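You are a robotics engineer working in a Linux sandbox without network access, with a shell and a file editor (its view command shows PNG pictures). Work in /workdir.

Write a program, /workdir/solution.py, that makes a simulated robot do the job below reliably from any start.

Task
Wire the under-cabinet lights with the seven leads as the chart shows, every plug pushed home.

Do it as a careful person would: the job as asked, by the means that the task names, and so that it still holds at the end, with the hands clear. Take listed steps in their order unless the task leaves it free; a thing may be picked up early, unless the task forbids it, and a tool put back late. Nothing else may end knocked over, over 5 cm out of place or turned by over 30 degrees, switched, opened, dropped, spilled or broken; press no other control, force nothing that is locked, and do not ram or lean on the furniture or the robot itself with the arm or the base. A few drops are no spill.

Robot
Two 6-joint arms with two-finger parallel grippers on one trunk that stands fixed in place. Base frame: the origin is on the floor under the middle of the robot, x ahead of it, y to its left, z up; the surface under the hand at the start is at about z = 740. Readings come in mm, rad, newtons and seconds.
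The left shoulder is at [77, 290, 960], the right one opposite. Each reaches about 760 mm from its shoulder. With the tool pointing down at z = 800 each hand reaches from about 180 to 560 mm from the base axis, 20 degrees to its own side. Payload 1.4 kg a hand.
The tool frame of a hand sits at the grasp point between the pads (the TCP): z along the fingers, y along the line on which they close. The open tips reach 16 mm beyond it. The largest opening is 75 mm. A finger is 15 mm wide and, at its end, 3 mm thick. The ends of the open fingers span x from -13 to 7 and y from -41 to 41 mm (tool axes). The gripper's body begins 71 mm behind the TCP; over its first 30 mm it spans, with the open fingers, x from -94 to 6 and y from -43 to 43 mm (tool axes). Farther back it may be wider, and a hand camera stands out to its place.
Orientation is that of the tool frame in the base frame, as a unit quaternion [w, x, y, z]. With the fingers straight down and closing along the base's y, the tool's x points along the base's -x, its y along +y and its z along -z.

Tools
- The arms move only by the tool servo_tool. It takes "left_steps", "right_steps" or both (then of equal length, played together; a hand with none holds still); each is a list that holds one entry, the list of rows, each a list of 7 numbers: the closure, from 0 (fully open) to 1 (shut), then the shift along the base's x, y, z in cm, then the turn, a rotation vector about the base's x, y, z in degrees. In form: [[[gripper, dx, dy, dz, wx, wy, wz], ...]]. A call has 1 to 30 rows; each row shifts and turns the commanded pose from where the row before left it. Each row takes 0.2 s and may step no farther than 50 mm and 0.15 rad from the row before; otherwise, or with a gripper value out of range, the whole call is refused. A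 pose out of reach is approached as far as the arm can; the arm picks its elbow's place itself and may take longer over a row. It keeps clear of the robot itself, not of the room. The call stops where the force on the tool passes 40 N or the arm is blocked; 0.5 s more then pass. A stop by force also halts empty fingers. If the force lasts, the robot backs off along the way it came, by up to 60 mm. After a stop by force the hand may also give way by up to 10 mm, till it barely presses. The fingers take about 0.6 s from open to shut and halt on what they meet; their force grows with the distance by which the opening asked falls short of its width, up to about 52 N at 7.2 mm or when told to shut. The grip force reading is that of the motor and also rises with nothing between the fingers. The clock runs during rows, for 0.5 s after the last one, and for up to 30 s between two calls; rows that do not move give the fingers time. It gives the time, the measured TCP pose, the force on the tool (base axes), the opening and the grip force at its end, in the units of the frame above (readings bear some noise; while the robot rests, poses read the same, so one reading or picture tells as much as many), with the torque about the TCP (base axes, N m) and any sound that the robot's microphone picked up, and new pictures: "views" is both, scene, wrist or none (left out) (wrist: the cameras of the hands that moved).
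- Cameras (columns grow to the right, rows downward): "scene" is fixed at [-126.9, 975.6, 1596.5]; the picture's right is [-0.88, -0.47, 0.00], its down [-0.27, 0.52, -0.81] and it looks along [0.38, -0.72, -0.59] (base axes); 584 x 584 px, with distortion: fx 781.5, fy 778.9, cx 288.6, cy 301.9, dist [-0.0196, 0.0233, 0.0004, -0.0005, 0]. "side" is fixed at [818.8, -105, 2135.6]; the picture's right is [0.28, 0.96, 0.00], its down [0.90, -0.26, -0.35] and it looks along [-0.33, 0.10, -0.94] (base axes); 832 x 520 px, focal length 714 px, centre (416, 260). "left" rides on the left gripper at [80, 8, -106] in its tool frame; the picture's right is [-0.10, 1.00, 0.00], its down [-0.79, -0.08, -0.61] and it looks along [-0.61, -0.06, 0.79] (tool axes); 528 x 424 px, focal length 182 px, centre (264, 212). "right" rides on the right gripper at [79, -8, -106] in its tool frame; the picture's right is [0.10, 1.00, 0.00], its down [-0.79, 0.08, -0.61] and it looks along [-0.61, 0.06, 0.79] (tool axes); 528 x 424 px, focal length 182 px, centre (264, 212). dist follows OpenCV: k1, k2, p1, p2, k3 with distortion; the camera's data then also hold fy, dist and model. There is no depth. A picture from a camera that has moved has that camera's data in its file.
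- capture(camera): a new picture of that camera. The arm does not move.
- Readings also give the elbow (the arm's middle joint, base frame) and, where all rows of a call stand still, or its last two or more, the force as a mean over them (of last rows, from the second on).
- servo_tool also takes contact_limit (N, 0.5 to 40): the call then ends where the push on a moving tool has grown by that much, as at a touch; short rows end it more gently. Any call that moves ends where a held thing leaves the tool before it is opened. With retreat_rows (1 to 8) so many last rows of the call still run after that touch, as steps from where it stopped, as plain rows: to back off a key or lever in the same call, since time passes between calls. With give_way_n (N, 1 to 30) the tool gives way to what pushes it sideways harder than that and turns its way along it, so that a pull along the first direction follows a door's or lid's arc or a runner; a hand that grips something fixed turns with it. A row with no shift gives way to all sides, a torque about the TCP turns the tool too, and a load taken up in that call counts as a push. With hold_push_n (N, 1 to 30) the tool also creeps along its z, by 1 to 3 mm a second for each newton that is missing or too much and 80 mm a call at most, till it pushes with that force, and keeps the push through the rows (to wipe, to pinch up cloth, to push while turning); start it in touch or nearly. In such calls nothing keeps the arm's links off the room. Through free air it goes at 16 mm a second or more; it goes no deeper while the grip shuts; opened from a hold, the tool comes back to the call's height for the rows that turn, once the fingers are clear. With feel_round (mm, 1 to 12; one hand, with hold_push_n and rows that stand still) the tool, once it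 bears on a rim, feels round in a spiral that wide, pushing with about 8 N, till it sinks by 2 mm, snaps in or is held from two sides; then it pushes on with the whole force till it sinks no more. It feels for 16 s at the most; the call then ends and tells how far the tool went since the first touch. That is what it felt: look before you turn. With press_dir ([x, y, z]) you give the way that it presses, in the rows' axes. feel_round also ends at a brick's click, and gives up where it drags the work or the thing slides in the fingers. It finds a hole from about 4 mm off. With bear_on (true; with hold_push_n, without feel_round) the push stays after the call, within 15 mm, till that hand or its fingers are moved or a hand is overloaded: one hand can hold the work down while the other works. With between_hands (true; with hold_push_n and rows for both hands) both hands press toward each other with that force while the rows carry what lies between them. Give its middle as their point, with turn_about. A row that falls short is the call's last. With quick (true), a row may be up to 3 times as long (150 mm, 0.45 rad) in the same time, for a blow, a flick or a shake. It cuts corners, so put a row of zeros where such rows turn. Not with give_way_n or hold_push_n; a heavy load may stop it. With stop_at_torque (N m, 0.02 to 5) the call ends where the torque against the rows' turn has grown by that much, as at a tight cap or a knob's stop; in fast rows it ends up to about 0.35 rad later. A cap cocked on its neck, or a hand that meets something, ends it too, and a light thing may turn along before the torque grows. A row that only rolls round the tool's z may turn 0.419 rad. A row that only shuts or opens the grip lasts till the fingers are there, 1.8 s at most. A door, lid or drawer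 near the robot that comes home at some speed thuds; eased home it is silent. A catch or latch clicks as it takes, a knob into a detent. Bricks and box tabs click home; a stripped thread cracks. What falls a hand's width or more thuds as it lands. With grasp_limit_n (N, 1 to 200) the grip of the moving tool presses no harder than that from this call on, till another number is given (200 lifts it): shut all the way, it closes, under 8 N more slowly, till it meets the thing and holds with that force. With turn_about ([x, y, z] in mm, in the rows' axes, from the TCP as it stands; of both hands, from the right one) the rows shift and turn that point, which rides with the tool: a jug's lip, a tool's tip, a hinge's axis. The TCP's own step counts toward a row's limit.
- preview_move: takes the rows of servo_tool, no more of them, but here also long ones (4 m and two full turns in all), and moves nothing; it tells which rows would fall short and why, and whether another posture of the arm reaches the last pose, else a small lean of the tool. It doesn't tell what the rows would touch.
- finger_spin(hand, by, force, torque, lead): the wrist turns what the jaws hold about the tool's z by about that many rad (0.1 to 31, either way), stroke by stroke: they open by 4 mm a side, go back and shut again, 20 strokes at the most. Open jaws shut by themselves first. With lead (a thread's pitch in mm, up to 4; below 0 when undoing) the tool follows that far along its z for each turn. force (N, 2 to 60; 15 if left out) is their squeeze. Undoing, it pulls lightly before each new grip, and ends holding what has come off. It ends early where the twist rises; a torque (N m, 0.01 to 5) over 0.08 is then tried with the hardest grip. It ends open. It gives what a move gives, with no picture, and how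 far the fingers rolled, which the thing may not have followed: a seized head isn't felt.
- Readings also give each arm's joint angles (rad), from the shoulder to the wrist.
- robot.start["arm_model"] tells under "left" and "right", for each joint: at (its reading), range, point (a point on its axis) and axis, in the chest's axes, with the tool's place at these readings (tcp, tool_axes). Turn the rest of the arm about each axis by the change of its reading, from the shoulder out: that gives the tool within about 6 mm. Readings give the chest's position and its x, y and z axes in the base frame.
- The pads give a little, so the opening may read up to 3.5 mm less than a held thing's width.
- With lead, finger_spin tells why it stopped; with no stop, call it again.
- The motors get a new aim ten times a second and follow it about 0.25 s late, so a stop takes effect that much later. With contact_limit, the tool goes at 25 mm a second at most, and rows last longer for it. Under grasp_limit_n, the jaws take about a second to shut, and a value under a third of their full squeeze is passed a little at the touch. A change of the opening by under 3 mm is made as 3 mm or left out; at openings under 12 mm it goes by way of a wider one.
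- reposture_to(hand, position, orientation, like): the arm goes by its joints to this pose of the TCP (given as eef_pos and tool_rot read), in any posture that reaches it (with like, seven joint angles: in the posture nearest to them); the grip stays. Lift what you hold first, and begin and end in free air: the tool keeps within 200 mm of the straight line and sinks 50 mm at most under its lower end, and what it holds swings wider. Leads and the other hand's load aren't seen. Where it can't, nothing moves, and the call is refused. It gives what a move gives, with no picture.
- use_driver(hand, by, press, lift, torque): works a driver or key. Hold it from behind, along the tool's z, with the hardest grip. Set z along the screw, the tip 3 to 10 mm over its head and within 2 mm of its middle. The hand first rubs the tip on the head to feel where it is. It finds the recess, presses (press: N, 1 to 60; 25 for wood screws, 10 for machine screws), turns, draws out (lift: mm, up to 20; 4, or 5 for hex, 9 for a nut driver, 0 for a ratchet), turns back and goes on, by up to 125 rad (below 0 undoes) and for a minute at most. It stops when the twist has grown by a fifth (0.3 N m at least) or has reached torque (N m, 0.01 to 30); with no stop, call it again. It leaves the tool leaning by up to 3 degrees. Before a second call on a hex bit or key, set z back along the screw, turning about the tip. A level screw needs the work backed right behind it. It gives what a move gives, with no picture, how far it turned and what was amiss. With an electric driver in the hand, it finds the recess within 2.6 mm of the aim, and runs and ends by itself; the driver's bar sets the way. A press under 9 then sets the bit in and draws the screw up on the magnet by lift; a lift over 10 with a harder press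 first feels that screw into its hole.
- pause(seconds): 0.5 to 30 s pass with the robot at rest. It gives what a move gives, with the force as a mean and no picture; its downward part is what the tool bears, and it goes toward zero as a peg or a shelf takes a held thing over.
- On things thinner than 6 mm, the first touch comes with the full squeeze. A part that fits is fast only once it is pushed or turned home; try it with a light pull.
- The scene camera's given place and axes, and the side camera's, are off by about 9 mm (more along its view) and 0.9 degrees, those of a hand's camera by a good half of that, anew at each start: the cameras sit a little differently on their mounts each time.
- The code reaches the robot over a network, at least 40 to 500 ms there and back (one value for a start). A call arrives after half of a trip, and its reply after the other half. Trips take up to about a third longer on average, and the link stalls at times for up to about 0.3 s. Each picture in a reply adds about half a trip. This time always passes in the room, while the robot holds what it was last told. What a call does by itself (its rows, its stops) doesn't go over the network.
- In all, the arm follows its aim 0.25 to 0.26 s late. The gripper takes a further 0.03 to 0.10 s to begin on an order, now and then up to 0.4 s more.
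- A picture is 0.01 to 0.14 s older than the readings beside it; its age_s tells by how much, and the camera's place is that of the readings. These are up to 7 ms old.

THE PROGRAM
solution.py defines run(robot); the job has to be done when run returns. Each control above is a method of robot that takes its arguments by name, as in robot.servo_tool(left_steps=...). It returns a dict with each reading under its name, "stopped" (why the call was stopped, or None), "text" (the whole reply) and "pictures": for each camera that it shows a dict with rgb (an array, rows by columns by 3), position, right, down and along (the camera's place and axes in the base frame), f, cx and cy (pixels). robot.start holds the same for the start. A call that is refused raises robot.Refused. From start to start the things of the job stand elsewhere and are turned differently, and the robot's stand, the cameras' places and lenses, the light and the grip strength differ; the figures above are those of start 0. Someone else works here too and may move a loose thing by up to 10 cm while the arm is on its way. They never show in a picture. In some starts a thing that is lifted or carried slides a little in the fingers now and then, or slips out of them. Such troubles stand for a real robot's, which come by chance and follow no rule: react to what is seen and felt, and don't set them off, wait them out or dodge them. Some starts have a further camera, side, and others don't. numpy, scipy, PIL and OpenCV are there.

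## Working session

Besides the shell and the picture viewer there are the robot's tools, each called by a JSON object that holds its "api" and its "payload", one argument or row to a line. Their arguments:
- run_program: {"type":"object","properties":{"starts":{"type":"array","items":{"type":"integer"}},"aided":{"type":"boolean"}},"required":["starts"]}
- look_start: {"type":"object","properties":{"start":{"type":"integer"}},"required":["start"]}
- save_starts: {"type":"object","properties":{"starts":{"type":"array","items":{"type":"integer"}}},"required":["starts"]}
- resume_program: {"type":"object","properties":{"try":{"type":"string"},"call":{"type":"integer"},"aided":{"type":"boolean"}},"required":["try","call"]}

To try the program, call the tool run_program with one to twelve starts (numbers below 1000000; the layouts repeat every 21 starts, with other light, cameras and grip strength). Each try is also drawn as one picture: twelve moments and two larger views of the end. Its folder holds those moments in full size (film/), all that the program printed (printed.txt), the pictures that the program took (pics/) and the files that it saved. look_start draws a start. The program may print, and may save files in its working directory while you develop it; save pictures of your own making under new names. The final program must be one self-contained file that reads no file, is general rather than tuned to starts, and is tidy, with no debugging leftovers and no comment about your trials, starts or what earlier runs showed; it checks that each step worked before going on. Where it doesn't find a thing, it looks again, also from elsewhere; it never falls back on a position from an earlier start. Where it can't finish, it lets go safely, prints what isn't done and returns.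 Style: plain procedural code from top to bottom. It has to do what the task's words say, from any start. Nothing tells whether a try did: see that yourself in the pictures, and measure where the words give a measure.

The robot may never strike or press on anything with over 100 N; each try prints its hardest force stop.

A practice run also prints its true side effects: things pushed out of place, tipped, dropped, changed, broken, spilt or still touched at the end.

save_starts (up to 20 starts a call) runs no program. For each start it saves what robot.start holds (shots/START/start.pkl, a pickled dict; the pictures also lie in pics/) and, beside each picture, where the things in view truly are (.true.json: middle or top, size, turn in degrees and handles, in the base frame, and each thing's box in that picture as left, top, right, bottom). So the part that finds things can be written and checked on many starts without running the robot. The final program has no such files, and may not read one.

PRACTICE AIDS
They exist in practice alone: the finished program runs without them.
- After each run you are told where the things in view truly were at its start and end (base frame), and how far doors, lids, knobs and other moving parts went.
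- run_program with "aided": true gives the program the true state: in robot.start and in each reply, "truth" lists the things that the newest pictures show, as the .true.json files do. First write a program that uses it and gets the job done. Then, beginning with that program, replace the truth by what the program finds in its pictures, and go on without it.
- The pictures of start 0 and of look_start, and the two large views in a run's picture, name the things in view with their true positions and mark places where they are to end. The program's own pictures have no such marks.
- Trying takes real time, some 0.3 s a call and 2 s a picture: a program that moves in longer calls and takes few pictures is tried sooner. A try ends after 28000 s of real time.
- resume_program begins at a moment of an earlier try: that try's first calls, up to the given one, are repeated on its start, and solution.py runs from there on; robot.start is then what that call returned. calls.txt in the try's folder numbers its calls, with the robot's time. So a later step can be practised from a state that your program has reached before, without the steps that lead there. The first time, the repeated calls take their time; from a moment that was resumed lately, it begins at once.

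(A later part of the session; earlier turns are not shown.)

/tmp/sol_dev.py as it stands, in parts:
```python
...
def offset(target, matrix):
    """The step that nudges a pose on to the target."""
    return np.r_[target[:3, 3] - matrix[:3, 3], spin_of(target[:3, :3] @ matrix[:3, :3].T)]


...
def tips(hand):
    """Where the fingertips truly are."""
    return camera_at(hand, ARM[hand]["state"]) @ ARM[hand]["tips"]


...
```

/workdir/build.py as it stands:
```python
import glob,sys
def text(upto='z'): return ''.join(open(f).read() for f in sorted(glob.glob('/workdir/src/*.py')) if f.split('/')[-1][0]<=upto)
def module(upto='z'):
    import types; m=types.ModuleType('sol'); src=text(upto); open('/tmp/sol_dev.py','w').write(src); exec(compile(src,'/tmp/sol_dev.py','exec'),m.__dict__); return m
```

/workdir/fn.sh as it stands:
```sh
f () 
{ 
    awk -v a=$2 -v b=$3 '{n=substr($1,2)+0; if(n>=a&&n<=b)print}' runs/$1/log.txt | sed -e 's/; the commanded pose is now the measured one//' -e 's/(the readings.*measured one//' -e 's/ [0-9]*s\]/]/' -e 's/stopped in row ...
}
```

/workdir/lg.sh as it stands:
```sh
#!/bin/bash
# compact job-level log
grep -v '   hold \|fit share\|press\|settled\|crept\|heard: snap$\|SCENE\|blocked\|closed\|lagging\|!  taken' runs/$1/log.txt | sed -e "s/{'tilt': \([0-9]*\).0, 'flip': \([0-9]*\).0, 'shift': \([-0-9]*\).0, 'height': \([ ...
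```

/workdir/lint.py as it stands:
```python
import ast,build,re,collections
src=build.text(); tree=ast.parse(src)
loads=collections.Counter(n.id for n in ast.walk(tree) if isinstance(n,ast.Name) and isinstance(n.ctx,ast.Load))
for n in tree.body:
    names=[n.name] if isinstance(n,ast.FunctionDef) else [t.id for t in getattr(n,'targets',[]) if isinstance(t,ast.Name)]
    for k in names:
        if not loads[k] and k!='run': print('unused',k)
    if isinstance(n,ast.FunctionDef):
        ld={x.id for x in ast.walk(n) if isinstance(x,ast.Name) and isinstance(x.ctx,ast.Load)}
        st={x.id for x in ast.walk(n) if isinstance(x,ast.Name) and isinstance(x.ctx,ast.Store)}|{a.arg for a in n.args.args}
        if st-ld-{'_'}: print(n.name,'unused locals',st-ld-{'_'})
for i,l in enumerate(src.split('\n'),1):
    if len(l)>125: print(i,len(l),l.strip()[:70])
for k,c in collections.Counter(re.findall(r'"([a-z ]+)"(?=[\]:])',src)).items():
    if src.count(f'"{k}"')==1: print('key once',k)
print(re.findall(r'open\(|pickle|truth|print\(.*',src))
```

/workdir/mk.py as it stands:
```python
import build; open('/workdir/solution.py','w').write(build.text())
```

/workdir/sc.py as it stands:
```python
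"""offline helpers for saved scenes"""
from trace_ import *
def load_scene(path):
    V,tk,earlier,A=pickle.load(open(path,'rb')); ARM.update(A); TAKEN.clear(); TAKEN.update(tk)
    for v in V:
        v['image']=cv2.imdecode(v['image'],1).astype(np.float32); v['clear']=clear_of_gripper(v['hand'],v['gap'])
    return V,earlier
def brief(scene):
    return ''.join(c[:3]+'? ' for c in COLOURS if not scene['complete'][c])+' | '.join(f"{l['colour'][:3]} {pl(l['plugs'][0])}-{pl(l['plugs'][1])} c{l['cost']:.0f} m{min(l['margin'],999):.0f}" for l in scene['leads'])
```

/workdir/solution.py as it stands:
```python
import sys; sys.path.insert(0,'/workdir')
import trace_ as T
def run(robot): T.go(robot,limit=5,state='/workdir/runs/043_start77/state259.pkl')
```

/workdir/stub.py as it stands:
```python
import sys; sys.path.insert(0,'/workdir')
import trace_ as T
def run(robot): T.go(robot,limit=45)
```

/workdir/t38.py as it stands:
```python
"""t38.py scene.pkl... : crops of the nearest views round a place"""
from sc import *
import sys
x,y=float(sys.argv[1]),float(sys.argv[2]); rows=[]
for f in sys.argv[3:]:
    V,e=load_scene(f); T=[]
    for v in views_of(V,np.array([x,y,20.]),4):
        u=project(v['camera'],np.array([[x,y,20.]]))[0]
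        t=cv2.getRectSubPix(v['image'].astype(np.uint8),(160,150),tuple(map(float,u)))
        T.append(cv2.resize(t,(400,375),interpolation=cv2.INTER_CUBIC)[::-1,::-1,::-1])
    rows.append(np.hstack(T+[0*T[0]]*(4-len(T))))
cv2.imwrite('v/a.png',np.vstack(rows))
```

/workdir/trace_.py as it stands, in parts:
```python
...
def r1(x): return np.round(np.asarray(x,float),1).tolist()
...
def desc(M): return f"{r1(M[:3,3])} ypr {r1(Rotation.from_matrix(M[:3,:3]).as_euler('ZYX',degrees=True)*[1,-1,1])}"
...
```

View /workdir/v/a.png

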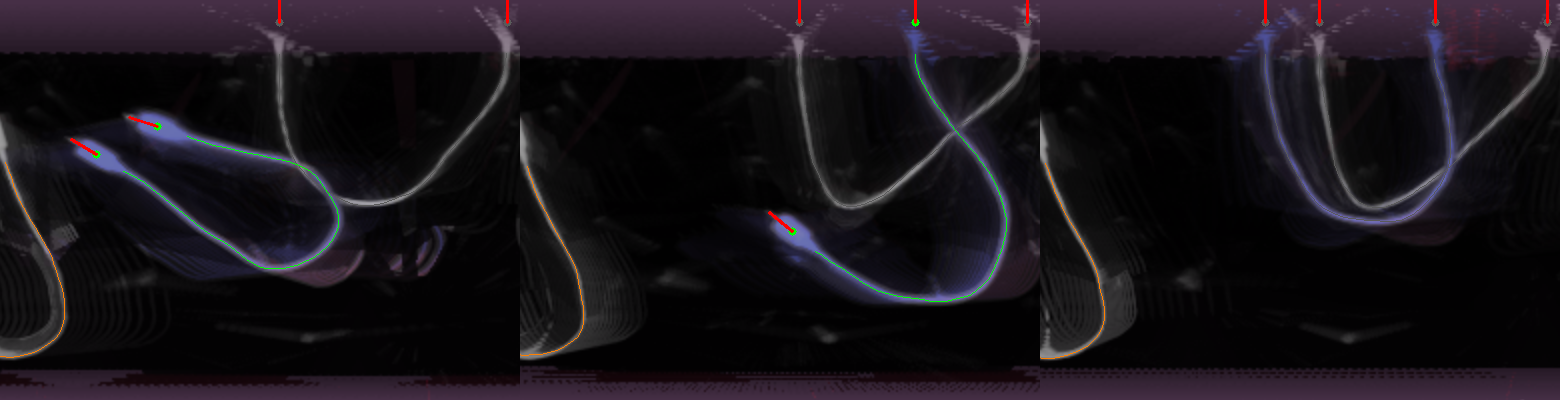

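```bash
cd /workdir; python lint.py | grep -v "key once"; python mk.py; cp solution.py sol_047.py; cp stub.py solution.py
```

```text
['print("Not done: the batten with the lights wasn\'t found; no lead is plugged in.")', 'print(f"Not done: the {colour} lead from {first} to {second}.")']
```

{"api": "run_program", "payload": {
  "starts": [98,119,140,104,105,106,108,109,111,112]
}}

```text
start 98: the program ran to its end; ended at 1201 s after 507 calls; force stops 0; side effects: none; picture: runs/047_start98/film.png
truly, at the start (base frame, mm): white lead middle [321.0, 316.0, 743.0]; white plug middle [408.0, 373.0, 747.0], turned -74.0 degrees; white plug middle [425.0, 315.0, 747.0], turned -74.0 degrees; white lead middle [307.0, 205.0, 743.0]; white plug middle [395.0, 265.0, 747.0], turned -72.0 degrees; white plug middle [412.0, 207.0, 747.0], turned -72.0 degrees; blue lead middle [294.0, 111.0, 744.0]; blue plug middle [403.0, 146.0, 747.0], turned -84.0 degrees; blue plug middle [393.0, 101.0, 747.0], turned -79.0 degrees; white lead middle [325.0, 40.0, 744.0]; white plug middle [430.0, 32.0, 747.0], turned -109.0 degrees; white plug middle [406.0, -24.0, 747.0], turned -111.0 degrees; white lead middle [308.0, -45.0, 743.0]; white plug middle [410.0, -75.0, 747.0], turned -124.0 degrees; white plug middle [377.0, -125.0, 747.0], turned -124.0 degrees; black lead middle [317.0, -223.0, 743.0]
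truly, at the end (base frame, mm): white lead middle [403.0, 363.0, 760.0]; white plug middle [497.0, 430.0, 782.0], turned -89.0 degrees; white plug middle [497.0, 293.0, 782.0], turned -90.0 degrees; white lead middle [411.0, 223.0, 763.0]; white plug middle [497.0, 333.0, 782.0], turned -89.0 degrees; white plug middle [497.0, 115.0, 782.0], turned -90.0 degrees; blue lead middle [400.0, -39.0, 760.0]; blue plug middle [499.0, 35.0, 782.0], turned -90.0 degrees; blue plug middle [499.0, -92.0, 782.0], turned -90.0 degrees; white lead middle [409.0, -76.0, 770.0]; white plug middle [497.0, -5.0, 782.0], turned -90.0 degrees; white plug middle [497.0, -176.0, 782.0], turned -90.0 degrees; white lead middle [398.0, -247.0, 762.0]; white plug middle [497.0, -216.0, 782.0], turned -90.0 degrees; white plug middle [497.0, -273.0, 782.0], turned -90.0 degrees; black lead middle [398.0, 139.0, 760.0]
taken 14 scenes 17 real 1588

start 119: the program ran to its end; ended at 1263 s after 466 calls; force stops 1, the hardest at 40 N; side effects: none; picture: runs/047_start119/film.png
truly, at the start (base frame, mm): white lead middle [321.0, 316.0, 743.0]; white plug middle [408.0, 373.0, 747.0], turned -74.0 degrees; white plug middle [425.0, 315.0, 747.0], turned -74.0 degrees; white lead middle [307.0, 205.0, 743.0]; white plug middle [395.0, 265.0, 747.0], turned -72.0 degrees; white plug middle [412.0, 207.0, 747.0], turned -72.0 degrees; blue lead middle [294.0, 111.0, 744.0]; blue plug middle [403.0, 146.0, 747.0], turned -84.0 degrees; blue plug middle [393.0, 101.0, 747.0], turned -79.0 degrees; white lead middle [325.0, 40.0, 744.0]; white plug middle [430.0, 32.0, 747.0], turned -109.0 degrees; white plug middle [406.0, -24.0, 747.0], turned -111.0 degrees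; white lead middle [308.0, -45.0, 743.0]; white plug middle [410.0, -75.0, 747.0], turned -124.0 degrees; white plug middle [377.0, -125.0, 747.0], turned -124.0 degrees; black lead middle [317.0, -223.0, 743.0]
truly, at the end (base frame, mm): white lead middle [403.0, 364.0, 761.0]; white plug middle [497.0, 430.0, 782.0], turned -89.0 degrees; white plug middle [497.0, 293.0, 782.0], turned -90.0 degrees; white lead middle [411.0, 223.0, 763.0]; white plug middle [497.0, 333.0, 782.0], turned -90.0 degrees; white plug middle [497.0, 115.0, 782.0], turned -91.0 degrees; blue lead middle [400.0, -40.0, 761.0]; blue plug middle [499.0, 35.0, 782.0], turned -90.0 degrees; blue plug middle [499.0, -92.0, 782.0], turned -90.0 degrees; white lead middle [410.0, -76.0, 770.0]; white plug middle [497.0, -5.0, 782.0], turned -90.0 degrees; white plug middle [497.0, -176.0, 782.0], turned -90.0 degrees; white lead middle [398.0, -247.0, 761.0]; white plug middle [497.0, -216.0, 782.0], turned -90.0 degrees; white plug middle [497.0, -273.0, 782.0], turned -90.0 degrees; black lead middle [398.0, 139.0, 761.0]
taken 14 scenes 16 real 1577

start 140: the program ran to its end; ended at 1138 s after 448 calls; force stops 0; side effects: none; picture: runs/047_start140/film.png
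truly, at the start (base frame, mm): white lead middle [321.0, 316.0, 743.0]; white plug middle [408.0, 373.0, 747.0], turned -74.0 degrees; white plug middle [425.0, 315.0, 747.0], turned -74.0 degrees; white lead middle [307.0, 205.0, 743.0]; white plug middle [395.0, 265.0, 747.0], turned -72.0 degrees; white plug middle [412.0, 207.0, 747.0], turned -72.0 degrees; blue lead middle [294.0, 111.0, 744.0]; blue plug middle [403.0, 146.0, 747.0], turned -84.0 degrees; blue plug middle [393.0, 101.0, 747.0], turned -79.0 degrees; white lead middle [325.0, 40.0, 744.0]; white plug middle [430.0, 32.0, 747.0], turned -109.0 degrees; white plug middle [406.0, -24.0, 747.0], turned -111.0 degrees; white lead middle [308.0, -45.0, 743.0]; white plug middle [410.0, -75.0, 747.0], turned -124.0 degrees; white plug middle [377.0, -125.0, 747.0], turned -124.0 degrees; black lead middle [317.0, -223.0, 743.0]
truly, at the end (base frame, mm): white lead middle [403.0, 364.0, 761.0]; white plug middle [497.0, 430.0, 782.0], turned -90.0 degrees; white plug middle [497.0, 293.0, 782.0], turned -90.0 degrees; white lead middle [411.0, 223.0, 763.0]; white plug middle [497.0, 333.0, 782.0], turned -90.0 degrees; white plug middle [497.0, 115.0, 782.0], turned -90.0 degrees; blue lead middle [400.0, -39.0, 761.0]; blue plug middle [499.0, 35.0, 782.0], turned -90.0 degrees; blue plug middle [499.0, -92.0, 782.0], turned -90.0 degrees; white lead middle [410.0, -76.0, 770.0]; white plug middle [497.0, -5.0, 782.0], turned -90.0 degrees; white plug middle [497.0, -176.0, 782.0], turned -90.0 degrees; white lead middle [398.0, -247.0, 761.0]; white plug middle [497.0, -216.0, 781.0], turned -90.0 degrees; white plug middle [497.0, -273.0, 782.0], turned -90.0 degrees; black lead middle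 [398.0, 140.0, 760.0]
taken 14 scenes 16 real 1464

start 104: the program ran to its end; ended at 1109 s after 477 calls; force stops 0; side effects: none; picture: runs/047_start104/film.png
truly, at the start (base frame, mm): white lead middle [304.0, 439.0, 743.0]; white plug middle [405.0, 416.0, 747.0], turned -120.0 degrees; white plug middle [375.0, 364.0, 747.0], turned -120.0 degrees; white lead middle [400.0, 231.0, 743.0]; white plug middle [502.0, 261.0, 747.0], turned -90.0 degrees; white plug middle [501.0, 201.0, 747.0], turned -90.0 degrees; blue lead middle [367.0, 111.0, 743.0]; blue plug middle [470.0, 149.0, 747.0], turned -85.0 degrees; blue plug middle [475.0, 90.0, 747.0], turned -85.0 degrees; white lead middle [339.0, -50.0, 743.0]; white plug middle [411.0, 25.0, 747.0], turned -61.0 degrees; white plug middle [440.0, -27.0, 747.0], turned -61.0 degrees; white lead middle [344.0, -151.0, 743.0]; white plug middle [441.0, -110.0, 747.0], turned -84.0 degrees; white plug middle [448.0, -170.0, 747.0], turned -84.0 degrees; black lead middle [411.0, -221.0, 743.0]
truly, at the end (base frame, mm): white lead middle [453.0, 360.0, 760.0]; white plug middle [547.0, 430.0, 782.0], turned -90.0 degrees; white plug middle [547.0, 293.0, 782.0], turned -90.0 degrees; white lead middle [461.0, 223.0, 763.0]; white plug middle [547.0, 333.0, 782.0], turned -90.0 degrees; white plug middle [546.0, 115.0, 782.0], turned -91.0 degrees; blue lead middle [448.0, -30.0, 761.0]; blue plug middle [549.0, 35.0, 782.0], turned -90.0 degrees; blue plug middle [549.0, -92.0, 782.0], turned -90.0 degrees; white lead middle [456.0, -88.0, 761.0]; white plug middle [547.0, -5.0, 782.0], turned -90.0 degrees; white plug middle [547.0, -176.0, 782.0], turned -90.0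 degrees; white lead middle [448.0, -247.0, 761.0]; white plug middle [547.0, -216.0, 782.0], turned -90.0 degrees; white plug middle [547.0, -273.0, 782.0], turned -90.0 degrees; black lead middle [449.0, 132.0, 761.0]
taken 14 scenes 17 real 1416

start 105: the program ran to its end; ended at 1181 s after 436 calls; force stops 0; side effects: none; picture: runs/047_start105/film.png
truly, at the start (base frame, mm): white lead middle [345.0, 400.0, 743.0]; white plug middle [448.0, 386.0, 747.0], turned -115.0 degrees; white plug middle [423.0, 331.0, 747.0], turned -115.0 degrees; white lead middle [290.0, 206.0, 743.0]; white plug middle [383.0, 259.0, 747.0], turned -77.0 degrees; white plug middle [396.0, 200.0, 747.0], turned -77.0 degrees; blue lead middle [327.0, 79.0, 745.0]; blue plug middle [416.0, 145.0, 747.0], turned -68.0 degrees; blue plug middle [437.0, 90.0, 748.0], turned -70.0 degrees; white lead middle [340.0, 64.0, 766.0]; white plug middle [437.0, 22.0, 747.0], turned -15.0 degrees; white plug middle [363.0, -28.0, 750.0], turned -76.0 degrees; white lead middle [313.0, -108.0, 743.0]; white plug middle [418.0, -124.0, 747.0], turned -116.0 degrees; white plug middle [392.0, -178.0, 747.0], turned -115.0 degrees; black lead middle [285.0, -267.0, 743.0]
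truly, at the end (base frame, mm): white lead middle [403.0, 363.0, 761.0]; white plug middle [497.0, 430.0, 782.0], turned -90.0 degrees; white plug middle [497.0, 293.0, 782.0], turned -90.0 degrees; white lead middle [411.0, 223.0, 764.0]; white plug middle [497.0, 333.0, 782.0], turned -89.0 degrees; white plug middle [497.0, 115.0, 782.0], turned -90.0 degrees; blue lead middle [398.0, -31.0, 760.0]; blue plug middle [499.0, 35.0, 782.0], turned -90.0 degrees; blue plug middle [499.0, -92.0, 782.0], turned -90.0 degrees; white lead middle [407.0, -89.0, 765.0]; white plug middle [497.0, -5.0, 782.0], turned -125.0 degrees; white plug middle [496.0, -176.0, 782.0], turned -55.0 degrees; white lead middle [398.0, -247.0, 761.0]; white plug middle [497.0, -216.0, 782.0], turned -90.0 degrees; white plug middle [497.0, -273.0, 782.0], turned -90.0 degrees; black lead middle [398.0, 139.0, 761.0]
taken 14 scenes 16 real 1469

start 106: the program ran to its end; ended at 1159 s after 466 calls; force stops 0; side effects: none; picture: runs/047_start106/film.png
truly, at the start (base frame, mm): white lead middle [305.0, 324.0, 743.0]; white plug middle [407.0, 348.0, 747.0], turned -93.0 degrees; white plug middle [403.0, 288.0, 747.0], turned -93.0 degrees; white lead middle [282.0, 95.0, 743.0]; white plug middle [375.0, 146.0, 747.0], turned -78.0 degrees; white plug middle [387.0, 87.0, 747.0], turned -78.0 degrees; blue lead middle [405.0, 94.0, 745.0]; blue plug middle [515.0, 110.0, 747.0], turned -101.0 degrees; blue plug middle [504.0, 50.0, 747.0], turned -101.0 degrees; white lead middle [391.0, 9.0, 743.0]; white plug middle [494.0, -8.0, 747.0], turned -116.0 degrees; white plug middle [468.0, -62.0, 747.0], turned -116.0 degrees; white lead middle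 [397.0, -192.0, 743.0]; white plug middle [500.0, -171.0, 747.0], turned -95.0 degrees; white plug middle [495.0, -230.0, 747.0], turned -95.0 degrees; black lead middle [275.0, -215.0, 742.0]
truly, at the end (base frame, mm): white lead middle [453.0, 310.0, 761.0]; white plug middle [547.0, 380.0, 782.0], turned -89.0 degrees; white plug middle [547.0, 243.0, 782.0], turned -90.0 degrees; white lead middle [462.0, 177.0, 763.0]; white plug middle [547.0, 283.0, 782.0], turned -89.0 degrees; white plug middle [547.0, 65.0, 782.0], turned -90.0 degrees; blue lead middle [448.0, -83.0, 760.0]; blue plug middle [549.0, -15.0, 782.0], turned -90.0 degrees; blue plug middle [549.0, -142.0, 782.0], turned -90.0 degrees; white lead middle [457.0, -140.0, 761.0]; white plug middle [547.0, -55.0, 782.0], turned -90.0 degrees; white plug middle [547.0, -226.0, 782.0], turned -90.0 degrees; white lead middle [448.0, -297.0, 761.0]; white plug middle [547.0, -266.0, 782.0], turned -90.0 degrees; white plug middle [547.0, -323.0, 782.0], turned -90.0 degrees; black lead middle [448.0, 89.0, 760.0]
taken 14 scenes 18 real 1504

start 108: the program ran to its end; ended at 1261 s after 563 calls; force stops 2, the hardest at 49 N; side effects: none; picture: runs/047_start108/film.png
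truly, at the start (base frame, mm): white lead middle [337.0, 388.0, 743.0]; white plug middle [441.0, 395.0, 747.0], turned -103.0 degrees; white plug middle [428.0, 337.0, 747.0], turned -103.0 degrees; white lead middle [381.0, 212.0, 744.0]; white plug middle [463.0, 274.0, 747.0], turned -75.0 degrees; white plug middle [494.0, 207.0, 747.0], turned -79.0 degrees; blue lead middle [384.0, 156.0, 744.0]; blue plug middle [494.0, 146.0, 747.0], turned -113.0 degrees; blue plug middle [472.0, 89.0, 747.0], turned -109.0 degrees; white lead middle [411.0, -26.0, 743.0]; white plug middle [511.0, 4.0, 747.0], turned -90.0 degrees; white plug middle [511.0, -56.0, 747.0], turned -90.0 degrees; white lead middle [380.0, -140.0, 744.0]; white plug middle [478.0, -100.0, 747.0], turned -84.0 degrees; white plug middle [484.0, -160.0, 747.0], turned -86.0 degrees; black lead middle [358.0, -211.0, 744.0]
truly, at the end (base frame, mm): white lead middle [452.0, 360.0, 761.0]; white plug middle [547.0, 430.0, 782.0], turned -90.0 degrees; white plug middle [547.0, 293.0, 782.0], turned -90.0 degrees; white lead middle [463.0, 225.0, 764.0]; white plug middle [547.0, 115.0, 782.0], turned 90.0 degrees; white plug middle [547.0, 333.0, 782.0], turned 91.0 degrees; blue lead middle [477.0, -69.0, 815.0]; blue plug middle [549.0, 35.0, 782.0], turned -90.0 degrees; blue plug middle [549.0, -92.0, 782.0], turned -88.0 degrees; white lead middle [456.0, -91.0, 761.0]; white plug middle [547.0, -5.0, 782.0], turned -90.0 degrees; white plug middle [547.0, -176.0, 782.0], turned -90.0 degrees; white lead middle [447.0, -249.0, 769.0]; white plug middle [547.0, -216.0, 782.0], turned -90.0 degrees; white plug middle [546.0, -273.0, 783.0], turned -17.0 degrees; black lead middle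 [464.0, 143.0, 763.0]
taken 14 scenes 21 real 1724

start 109: the program ran to its end; ended at 1533 s after 633 calls; force stops 1, the hardest at 112 N; side effects: none; picture: runs/047_start109/film.png
truly, at the start (base frame, mm): white lead middle [258.0, 333.0, 743.0]; white plug middle [361.0, 352.0, 747.0], turned -96.0 degrees; white plug middle [354.0, 292.0, 747.0], turned -96.0 degrees; white lead middle [355.0, 242.0, 743.0]; white plug middle [463.0, 235.0, 747.0], turned -114.0 degrees; white plug middle [439.0, 180.0, 747.0], turned -113.0 degrees; blue lead middle [279.0, 31.0, 743.0]; blue plug middle [374.0, 86.0, 747.0], turned -76.0 degrees; blue plug middle [388.0, 28.0, 747.0], turned -76.0 degrees; white lead middle [341.0, -77.0, 743.0]; white plug middle [437.0, -42.0, 747.0], turned -83.0 degrees; white plug middle [444.0, -102.0, 747.0], turned -83.0 degrees; white lead middle [251.0, -173.0, 743.0]; white plug middle [342.0, -122.0, 747.0], turned -77.0 degrees; white plug middle [357.0, -179.0, 747.0], turned -81.0 degrees; black lead middle [315.0, -179.0, 746.0]
truly, at the end (base frame, mm): white lead middle [419.0, 315.0, 764.0]; white plug middle [497.0, 243.0, 782.0], turned -90.0 degrees; white plug middle [497.0, 380.0, 782.0], turned -90.0 degrees; white lead middle [413.0, 172.0, 760.0]; white plug middle [497.0, 283.0, 782.0], turned -90.0 degrees; white plug middle [497.0, 65.0, 782.0], turned -90.0 degrees; blue lead middle [398.0, -77.0, 761.0]; blue plug middle [499.0, -15.0, 782.0], turned -90.0 degrees; blue plug middle [499.0, -142.0, 782.0], turned -90.0 degrees; white lead middle [406.0, -139.0, 761.0]; white plug middle [497.0, -55.0, 782.0], turned -89.0 degrees; white plug middle [497.0, -226.0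, 782.0], turned -90.0 degrees; white lead middle [398.0, -298.0, 761.0]; white plug middle [497.0, -266.0, 782.0], turned -90.0 degrees; white plug middle [497.0, -323.0, 782.0], turned -90.0 degrees; black lead middle [411.0, 96.0, 764.0]
taken 14 scenes 19 real 1916

start 111: the program ran to its end; ended at 1361 s after 556 calls; force stops 0; side effects: none; picture: runs/047_start111/film.png
truly, at the start (base frame, mm): white lead middle [301.0, 315.0, 743.0]; white plug middle [378.0, 385.0, 747.0], turned -64.0 degrees; white plug middle [404.0, 331.0, 747.0], turned -64.0 degrees; white lead middle [405.0, 204.0, 743.0]; white plug middle [478.0, 282.0, 747.0], turned -60.0 degrees; white plug middle [507.0, 229.0, 747.0], turned -60.0 degrees; blue lead middle [362.0, 141.0, 744.0]; blue plug middle [469.0, 170.0, 747.0], turned -91.0 degrees; blue plug middle [468.0, 109.0, 747.0], turned -93.0 degrees; white lead middle [413.0, 27.0, 744.0]; white plug middle [513.0, 53.0, 747.0], turned -91.0 degrees; white plug middle [512.0, -4.0, 747.0], turned -92.0 degrees; white lead middle [396.0, -25.0, 744.0]; white plug middle [500.0, -48.0, 747.0], turned -119.0 degrees; white plug middle [470.0, -100.0, 747.0], turned -120.0 degrees; black lead middle [384.0, -270.0, 743.0]
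truly, at the end (base frame, mm): white lead middle [453.0, 360.0, 761.0]; white plug middle [547.0, 430.0, 782.0], turned -90.0 degrees; white plug middle [547.0, 293.0, 782.0], turned -90.0 degrees; white lead middle [463.0, 222.0, 762.0]; white plug middle [547.0, 333.0, 782.0], turned -89.0 degrees; white plug middle [547.0, 115.0, 782.0], turned -90.0 degrees; blue lead middle [448.0, -31.0, 761.0]; blue plug middle [549.0, 35.0, 782.0], turned -90.0 degrees; blue plug middle [549.0, -92.0, 782.0], turned -90.0 degrees; white lead middle [457.0, -89.0, 761.0]; white plug middle [547.0, -5.0, 782.0], turned -89.0 degrees; white plug middle [547.0, -176.0, 782.0], turned -90.0 degrees; white lead middle [448.0, -248.0, 761.0]; white plug middle [547.0, -216.0, 782.0], turned -90.0 degrees; white plug middle [547.0, -273.0, 782.0], turned -90.0 degrees; black lead middle [486.0, 110.0, 771.0]
taken 14 scenes 21 real 1756

start 112: the program ran to its end; ended at 1183 s after 462 calls; force stops 0; side effects: none; picture: runs/047_start112/film.png
truly, at the start (base frame, mm): white lead middle [366.0, 392.0, 743.0]; white plug middle [436.0, 471.0, 747.0], turned -58.0 degrees; white plug middle [467.0, 419.0, 747.0], turned -58.0 degrees; white lead middle [278.0, 337.0, 745.0]; white plug middle [383.0, 337.0, 747.0], turned -107.0 degrees; white plug middle [366.0, 275.0, 747.0], turned -110.0 degrees; blue lead middle [340.0, 259.0, 743.0]; blue plug middle [446.0, 289.0, 747.0], turned -90.0 degrees; blue plug middle [446.0, 229.0, 747.0], turned -90.0 degrees; white lead middle [322.0, 17.0, 743.0]; white plug middle [400.0, 87.0, 747.0], turned -64.0 degrees; white plug middle [424.0, 32.0, 747.0], turned -67.0 degrees; white lead middle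 [275.0, -53.0, 746.0]; white plug middle [344.0, 35.0, 747.0], turned -50.0 degrees; white plug middle [368.0, -18.0, 747.0], turned -49.0 degrees; black lead middle [317.0, -84.0, 743.0]
truly, at the end (base frame, mm): white lead middle [403.0, 413.0, 762.0]; white plug middle [497.0, 480.0, 782.0], turned -90.0 degrees; white plug middle [497.0, 343.0, 782.0], turned -90.0 degrees; white lead middle [413.0, 276.0, 760.0]; white plug middle [497.0, 383.0, 782.0], turned -90.0 degrees; white plug middle [497.0, 165.0, 782.0], turned -90.0 degrees; blue lead middle [398.0, 20.0, 760.0]; blue plug middle [499.0, 85.0, 782.0], turned -90.0 degrees; blue plug middle [499.0, -42.0, 782.0], turned -90.0 degrees; white lead middle [406.0, -39.0, 761.0]; white plug middle [497.0, 45.0, 782.0], turned -89.0 degrees; white plug middle [497.0, -126.0, 782.0], turned -90.0 degrees; white lead middle [398.0, -206.0, 766.0]; white plug middle [497.0, -166.0, 782.0], turned -152.0 degrees; white plug middle [497.0, -223.0, 782.0], turned -90.0 degrees; black lead middle [398.0, 193.0, 761.0]
taken 14 scenes 17 real 1478
```

```bash
cd /workdir; cp sol_047.py solution.py; for s in 109 108 119; do echo == $s; grep -n -i "force\|contact" runs/047_start$s/log.txt | cut -c1-330; done; ./lg.sh 047_start109 | cut -c1-420; grep -c HIGH runs/047_*/log.txt; grep -h "LIFT FAILED\|SHORT\|TAKE BACK" runs/047_*/log.txt
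```

```text
== 109
158:[272 665s]   ! stopped in row 6 (right hand): the force on the tool passed its limit at 112 N (the readings are from after the stop); the commanded pose is now the measured one
== 108
223:[402 908s]   ! stopped in row 10 (right hand): the force on the tool passed its limit at 47 N (the readings are from after the stop); the commanded pose is now the measured one
244:[443 996s]   ! stopped in row 11 (right hand): the force on the tool passed its limit at 49 N (the readings are from after the stop); the commanded pose is now the measured one
== 119
125:[223 600s]   ! stopped in row 8 (right hand): the force on the tool passed its limit at 40 N (the readings are from after the stop); the commanded pose is now the measured one heard: snap
; resynced [[0.8, 0.7, 0.3, -0.0, -0.2, -0.0], [-0.2, 0.1, 0.5, -0.2, -0.1, -0.0]] 
12 white (-112,-378,7 2d) -> 4 OUT ; r ; OK ; resynced [[-1.1, 0.1, 0.1, 0.0, 0.0, -0.1], [-0.9, -0.3, 0.6, -0.1, -0.1, -0.1]] 
39 white (-98,-448,7 -37d) -> 5 IN ; r ; REGRIP 50 [-23.4, -425.5, 38.8] ypr [179.6, -50.1, 179.7] 13.2 ; OK 
76 black (-107,-249,6 -18d) -> ASIDE ; r t35 f0 s-2 h3.0 g27 r4.0 ; LIFT ok ; lay [-100.0, -500.0 0d] 
95 white (-152,-183,7 9d) -> 4 IN lift ; r ; land [-115.0, -252.8 45d] ; LIFT ok ; REGRIP 50 [-24.2, -328.5, 36.7] ypr [179.7, -49.8, 179.8] 13.2 ; REGRIP 35 [-23.5, -327.7, 38.5] ypr [179.7, -35.0, -179.9] 13.2 ; pulled out True ; REGRIP 50 [-24.1, -328.5, 39.0] ypr [180.0, -49.9, 179.9] 13.2 ; OK ; resynced [[-1.1, -0.9, -0.2, 0.0, 0.0, -0.0], [7.6, 1.6, 5.2, 0.2, -1.9, -0.2]] 
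162 white (-120,-223,7 44d) -> 3 OUT ; r ; OK 
188 white (-65,-107,7 8d) -> 3 IN ; r ; OK 
214 white (-73,-59,7 49d) -> hub B ; r ; OK 
240 blue (-124,22,7 14d) -> touch switch lift ; r ; land [-165.0, -57.0 45d] ; LIFT ok ; REGRIP 50 [-24.1, -146.8, 38.0] ypr [-179.7, -50.0, -179.7] 13.2 ; REGRIP 35 [-24.1, -146.6, 39.0] ypr [-179.9, -35.0, -180.0] 13.2 ; ! stopped in row 6 (right hand): the force on the tool passed its limit at 112 N (the readings are fro ; pulled out True ; REGRIP 50 [-21.8, -146.5, 40.3] ypr [179.9, -50.5, -180.0] 13.0 ; REGRIP 3
348 blue (-160,-27,6 39d) -> hub SWITCH lift ; r ; land [-165.0, -65.0 -45d] ; LIFT ok HIGH ; OK 
379 blue (-163,-90,7 -36d) -> touch switch ; r ; REGRIP 50 [-23.3, -147.0, 38.6] ypr [-179.7, -50.2, -179.8] 13.2 ; OK 
417 white (-148,347,7 -6d) -> ASIDE ; l t35 f0 s-2 h3.0 g27 r4.0 ; LIFT ok ; lay [-100.0, 450.0 0d] 
437 white (-71,175,7 -24d) -> hub A ; l ; OK 
463 white (-77,196,7 34d) -> 2 IN ; l ; OK 
492 white (-102,449,8 -1d) -> 2 OUT lift ; l ; land [-115.0, 313.0 45d] ; LIFT ok ; OK 
523 white (-103,291,7 95d) -> 1 IN ; l t35 f0 s-3 h6.5 g21 r3.8 ; OK 
550 black (-137,-552,7 -47d) -> hub DC lift ; r ; land [-165.0, 95.0 45d] ; LIFT ok ; OK 
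579 black (-129,90,6 105d) -> driver DC ; r t35 f0 s-2 h3.0 g21 r-1.4 ; lay [-160.0, 170.3 0d] ; OUT OF REACH an: row 19 (row 19: the arm would meet the robot's body; short by 9.0 mm and 0.0 rad) 
596 black (-151,162,7 49d) -> driver DC ; l t35 f0 s-5 h6.5 g27 r2.5 ; REGRIP 50 [-24.4, 151.8, 38.3] ypr [179.7, -49.9, 179.8] 13.2 ; OK 
runs/047_start104/log.txt:0
runs/047_start105/log.txt:1
runs/047_start106/log.txt:2
runs/047_start108/log.txt:0
runs/047_start109/log.txt:1
runs/047_start111/log.txt:0
runs/047_start112/log.txt:0
runs/047_start119/log.txt:1
runs/047_start140/log.txt:1
runs/047_start98/log.txt:1
```

```bash
cd /workdir; source fn.sh; f 047_start109 244 345 170 | grep -v "hold\|fit share\|settled"; sed -n '268,274p' runs/047_start109/calls.txt | cut -c1-900
```

```text
[245]     closed right [-128.4, 19.4, 2.1] ypr [-163.0, -35.4, -179.7]
[245]   take right {'tilt': 35.0, 'flip': 0.0, 'shift': -5.0, 'height': 3.0, 'gap': 27.0, 'room': 4.0, 'worth': 4.0} [-6.9, 0.0, -0.6] ang 35.1
[245]   landing [-165.0, -57.0, 7.0] ypr [45.0, -0.0, 0.0]
[248]   LIFT ok 
[255]     crept pin [0.9, -1.1, 0.1] ypr [-0.1, -1.0, -0.3] 
[256]     press 14.0 -2.5 pin [4.7, 1.8, 0.1] ypr [0.3, 0.4, 0.4]
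[257]     press 17.0 0.0 pin [7.4, 0.3, -0.1] ypr [0.2, -0.8, -0.4]
[258]     press 21.0 0.0 pin [7.9, -0.8, 0.6] ypr [0.3, -0.8, -0.3]
[259]     press 23.0 0.0 pin [8.3, -0.7, 0.1] ypr [0.2, -0.9, -0.4]
[260]     press -2 -4 pin [6.9, 1.1, -0.4] ypr [0.4, -1.3, -0.4]
[261]     press 0 0 pin [8.4, -0.2, 0.2] ypr [0.1, -0.9, -0.4]
[266]   REGRIP 50 [-24.1, -146.8, 38.0] ypr [-179.7, -50.0, -179.7] 13.2
[267]     press 22.0 0.0 pin [9.0, -1.9, -0.3] ypr [-0.2, -0.0, -0.3]
[268]     press 26.0 0.0 pin [11.0, -1.4, -0.6] ypr [-0.1, 0.2, -0.2]
[271]   REGRIP 35 [-24.1, -146.6, 39.0] ypr [-179.9, -35.0, -180.0] 13.2
[272]   ! r 6 (right hand): the force on the tool passed its limit at 112 N (the readings are from after the stop)
[273]     press 0.0 -14.0 pin [-74.3, -7.5, -35.4] ypr [2.3, -13.0, -2.4]
[274]   pulled out True
[282]     crept pin [-0.5, -1.2, 0.1] ypr [0.2, -1.2, -0.5] 
[283]     press 14.0 -2.5 pin [2.4, 1.4, 0.0] ypr [0.2, 0.2, 0.4]
[284]     press 17.0 0.0 pin [5.5, -0.8, 0.5] ypr [0.3, -0.5, -0.2]
[285]     press 21.0 0.0 pin [5.9, -0.8, 0.5] ypr [0.4, -0.6, -0.2]
[286]     press 23.0 0.0 pin [6.0, -0.8, 0.5] ypr [0.3, -0.6, 0.2]
[287]     press -2 -4 pin [4.3, 0.6, -0.3] ypr [0.6, -1.2, 0.1]
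[288]     press 0 0 pin [5.9, -0.5, 1.0] ypr [0.3, -0.9, 0.1]
[294]   REGRIP 50 [-21.8, -146.5, 40.3] ypr [179.9, -50.5, -180.0] 13.0
[295]     press 22.0 0.0 pin [8.3, -1.4, -0.3] ypr [-0.2, -0.0, -0.2]
[296]     press 26.0 0.0 pin [8.3, -0.4, -0.6] ypr [0.2, -0.0, -0.1]
[300]   REGRIP 35 [-23.6, -146.9, 39.0] ypr [-180.0, -34.8, 179.9] 13.2
[301]     press 0.0 -14.0 pin [-17.8, -0.9, -7.5] ypr [0.4, -1.8, -0.4]
[302]   pulled out True
[309]     crept pin [1.1, -0.5, 0.1] ypr [-0.1, -1.0, -0.4] 
[310]     press 14.0 -2.5 pin [2.7, 1.9, 0.1] ypr [0.2, 0.3, 0.5]
[311]     press 17.0 0.0 pin [7.1, 0.9, 0.3] ypr [0.5, -0.9, 0.2]
[312]     press 21.0 0.0 pin [7.8, 0.7, 0.3] ypr [0.4, -0.4, 0.2]
[313]     press 23.0 0.0 pin [8.0, 0.7, 0.1] ypr [0.4, -0.4, 0.2]
[314]     press -2 -4 pin [6.2, 1.9, -0.8] ypr [0.6, -0.8, 0.4]
[315]     press 0 0 pin [8.5, -0.8, 0.7] ypr [0.2, -0.6, 0.4]
[321]   REGRIP 50 [-22.7, -146.7, 39.5] ypr [179.9, -50.2, 179.9] 13.2
[322]     press 22.0 0.0 pin [8.6, -0.4, 0.5] ypr [0.3, -0.2, -0.2]
[323]     press 26.0 0.0 pin [8.6, -0.4, -0.0] ypr [0.3, -0.3, -0.0]
[324]     press -2 -4 pin [7.2, 1.4, -0.9] ypr [0.6, -0.5, -0.0]
[325]     press 0 0 pin [8.2, 0.2, -0.2] ypr [0.4, -0.3, -0.0]
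[329]   REGRIP 50 [-24.4, -146.8, 38.6] ypr [180.0, -49.7, 179.7] 13.2
[330]     press 26.0 0.0 pin [8.6, -1.2, -0.3] ypr [0.3, -0.2, -0.1]
[331]     press 29.0 0.0 pin [8.7, -1.1, 0.1] ypr [0.2, -0.0, -0.0]
[335]   REGRIP 35 [-24.1, -147.8, 38.1] ypr [-179.9, -34.7, -180.0] 13.2
[336]     press 0.0 -14.0 pin [-16.9, -1.7, -6.7] ypr [0.3, -1.8, -0.2]
[337]   pulled out True
[337]   plug_in touch switch FAILED
[337]   lay [-85.0, -147.0, 7.0] ypr [0.0, -0.0, 0.0]
268 658.2 s servo_tool
269 659.5 s servo_tool
270 661.4 s servo_tool
271 662.8 s servo_tool
272 664.6 s servo_tool
273 666.3 s pause
274 667.1 s servo_tool
```

```bash
cd /workdir; source fn.sh; f 047_start108 392 450 170 | grep -v "hold\|fit share\|settled"; echo; f 047_start119 214 227 170| grep -v "hold\|fit share\|settled"
```

```text
[392]     press 0 0 pin [7.2, -0.2, -0.4] ypr [-0.1, -0.1, -0.3]
[392]   plug_in 2 IN ok
[401] SCENE 15  whi (-98,162,8 -42d s1.35 t0.46)-2 IN c27 m999 | blu hub SWITCH-touch switch c1096 m999
[401] JOB white (-98,162,8 -42d s1.35 t0.46) -> hub A b0.0
[402]   ! r 10 (right hand): the force on the tool passed its limit at 47 N (the readings are from after the stop)
[407]   take left {'tilt': 35.0, 'flip': 0.0, 'shift': -5.0, 'height': 3.0, 'gap': 27.0, 'room': 4.0, 'worth': 4.0} gap 33.0 FAILED
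[414] SCENE 16  whi (-98,162,7 -42d s1.38 t0.49)-2 IN c23 m999 | blu hub SWITCH-touch switch c732 m999
[414] JOB white (-98,162,7 -42d s1.38 t0.49) -> hub A b1.7
[420]     closed left [-100.8, 165.7, 3.5] ypr [138.7, -35.4, 179.7]
[420]   take left {'tilt': 35.0, 'flip': 0.0, 'shift': -5.0, 'height': 3.0, 'gap': 27.0, 'room': 4.0, 'worth': 4.0} [-6.0, -0.0, -0.6] ang 35.2
[427]     crept pin [-1.4, 0.4, 0.9] ypr [-0.2, -1.3, 0.4] 
[428]     press 14.0 -2.5 pin [0.4, -2.0, 0.8] ypr [-0.2, -0.5, 0.2]
[429]     press 17.0 0.0 pin [2.7, 0.2, 1.6] ypr [-0.3, -1.2, 0.5]
[430]   !  heard: snap
[430]     press 21.0 0.0 pin [6.5, -0.3, 0.5] ypr [-0.0, -0.4, 0.2]
[431]     press 23.0 0.0 pin [6.5, -0.4, 1.1] ypr [0.1, -0.1, 0.2]
[432]     press -2 -4 pin [4.9, -2.5, 0.4] ypr [-0.5, -0.5, 0.0]
[433]     press 0 0 pin [7.0, 0.2, 1.4] ypr [0.1, -0.4, 0.2]
[433]   plug_in hub A ok
[442] SCENE 17  blu hub SWITCH-touch switch c633 m999
[442] JOB black (-102,-498,6 -5d s1.51 t0.39) -> driver DC b1.6 lift
[443]   ! r 11 (right hand): the force on the tool passed its limit at 49 N (the readings are from after the stop)
[450]   take right {'tilt': 35.0, 'flip': 0.0, 'shift': -2.0, 'height': 3.0, 'gap': 27.0, 'room': 4.0, 'worth': 4.0} gap 32.8 FAILED

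[219]     crept pin [-1.3, -0.5, 0.3] ypr [-0.2, -1.2, -0.2] 
[220]     press 14.0 -2.5 pin [-0.0, 1.9, -0.2] ypr [0.4, -0.3, -0.1]
[221]     press 17.0 0.0 pin [2.9, -0.4, 0.2] ypr [0.1, -0.8, -0.3]
[222]     press 21.0 0.0 pin [3.0, -0.8, 0.1] ypr [0.3, -0.5, -0.2]
[223]   ! r 8 (right hand): the force on the tool passed its limit at 40 N (the readings are from after the stop) heard: snap
[224]     press 23.0 0.0 pin [6.9, -0.3, 0.7] ypr [-0.2, -0.1, -0.0]
[225]     press 23.0 0.0 pin [7.3, -0.6, 0.7] ypr [0.1, 0.2, -0.0]
[226]     press -2 -4 pin [5.9, -0.1, -0.1] ypr [0.2, -0.1, 0.1]
[227]     press 0 0 pin [7.2, -0.6, 1.0] ypr [0.1, 0.2, 0.2]
[227]   plug_in 3 OUT ok
```

```bash
cd /workdir; ./lg.sh 047_start108 | cut -c1-260 | tail -14; python - <<'EOF'
from sc import *
for n in (15,17):
    V,e=load_scene(f'runs/047_start108/scene{n}.pkl')
    for h in HANDS: print(n,h,desc(tips(h)),'aim-tool',r1(offset(ARM[h]['aim'],ARM[h]['tool'])[:3]))
    print([r1(v['camera'][:3,3]) for v in V if v['hand']=='right'])
for n in (414-7,450):
    import glob
    for f in glob.glob(f'runs/047_start108/state{n}.pkl'): print(f)
print(sorted(int(f.split('state')[1][:-4]) for f in glob.glob('runs/047_start108/state*')))
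EOF
python t38.py -90 -110 runs/047_start108/scene1[4-7].pkl
```

```text
180 white (-70,-80,7 38d) -> hub B ; r ; OK 
208 blue (-68,92,6 -23d) -> hub SWITCH lift ; l ; land [-165.0, -65.0 -45d] ; LIFT ok ; REGRIP 50 [-24.0, -20.8, 38.3] ypr [179.8, -50.1, 179.6] 13.0 ; OK 
248 blue (-156,13,12 41d UP) -> touch switch ; r t40 f0 s-5 h6.5 g21 r-2.3 gap 21.0 FAILED 
264 blue (-103,7,7 38d) -> touch switch ; l t0 f0 s6 h3.0 g21 r-0.7 gap 12.8 ; lay [-135.0, -47.0 0d] 
282 blue (-143,-21,6 94d) -> touch switch ; r ; OK 
311 white (-131,282,7 -12d) -> 2 OUT ; l ; OK 
338 white (-106,341,7 42d) -> 1 IN ; l ; OK 
364 white (-87,152,8 62d) -> 2 IN ; l t35 f0 s-3 h3.0 g27 r3.2 ; REGRIP 50 [-24.3, 278.2, 37.9] ypr [-179.7, -50.0, -179.8] 13.0 ; OK 
401 white (-98,162,8 -42d) -> hub A ; ! stopped in row 10 (right hand): the force on the tool passed its limit at 47 N (the readings are fro ; l gap 33.0 FAILED 
414 white (-98,162,7 -42d) -> hub A ; l ; OK 
442 black (-102,-498,6 -5d) -> driver DC lift ; ! stopped in row 11 (right hand): the force on the tool passed its limit at 49 N (the readings are fro ; r t35 f0 s-2 h3.0 g27 r4.0 gap 32.8 FAILED 
457 black (-145,-541,7 1d) -> driver DC lift ; r t35 f0 s-2 h3.0 g27 r4.0 ; land [-115.0, 24.4 -45d] ; LIFT ok ; lay [-160.0, 99.4 0d] 
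477 black (-161,100,6 2d) -> driver DC ; l ; MISSED ; pulled out True ; MISSED ; pulled out True ; REGRIP 50 [-24.0, 152.1, 38.3] ypr [179.8, -50.2, 179.8] 13.0 ; OK 
534 black (-128,76,7 -105d) -> hub DC ; l t35 f0 s-3 h6.5 g27 r-1.7 ; OK 
15 left [-54.3, 434.2, 119.4] ypr [-179.7, -10.0, 179.7] aim-tool [0.9, 0.0, -2.4]
15 right [-117.4, -113.2, 96.0] ypr [179.9, 0.2, -179.9] aim-tool [0.6, 0.9, -3.3]
[[-160.3, -536.1, 217.3], [-219.4, -489.8, 215.7], [-125.1, -392.5, 218.2], [-131.4, -304.2, 215.0], [-221.1, -226.4, 215.5], [-161.8, -164.9, 219.2], [-189.7, -119.8, 220.9]]
17 left [-189.7, 445.9, 85.2] ypr [-179.8, 19.8, -179.9] aim-tool [0.0, 1.2, -2.3]
17 right [-150.2, -62.7, 94.9] ypr [179.9, -0.6, 179.8] aim-tool [0.0, -0.5, 0.0]
[[-234.4, -547.1, 220.4], [-134.9, -468.6, 219.9], [-153.2, -383.3, 218.5], [-214.9, -300.3, 218.8], [-121.5, -245.4, 220.1], [-174.4, -166.5, 218.1], [-224.2, -70.2, 218.7]]
runs/047_start108/state407.pkl
runs/047_start108/state450.pkl
[5, 33, 60, 79, 117, 146, 173, 201, 241, 257, 275, 304, 331, 357, 394, 407, 435, 450, 470, 527, 555]
```

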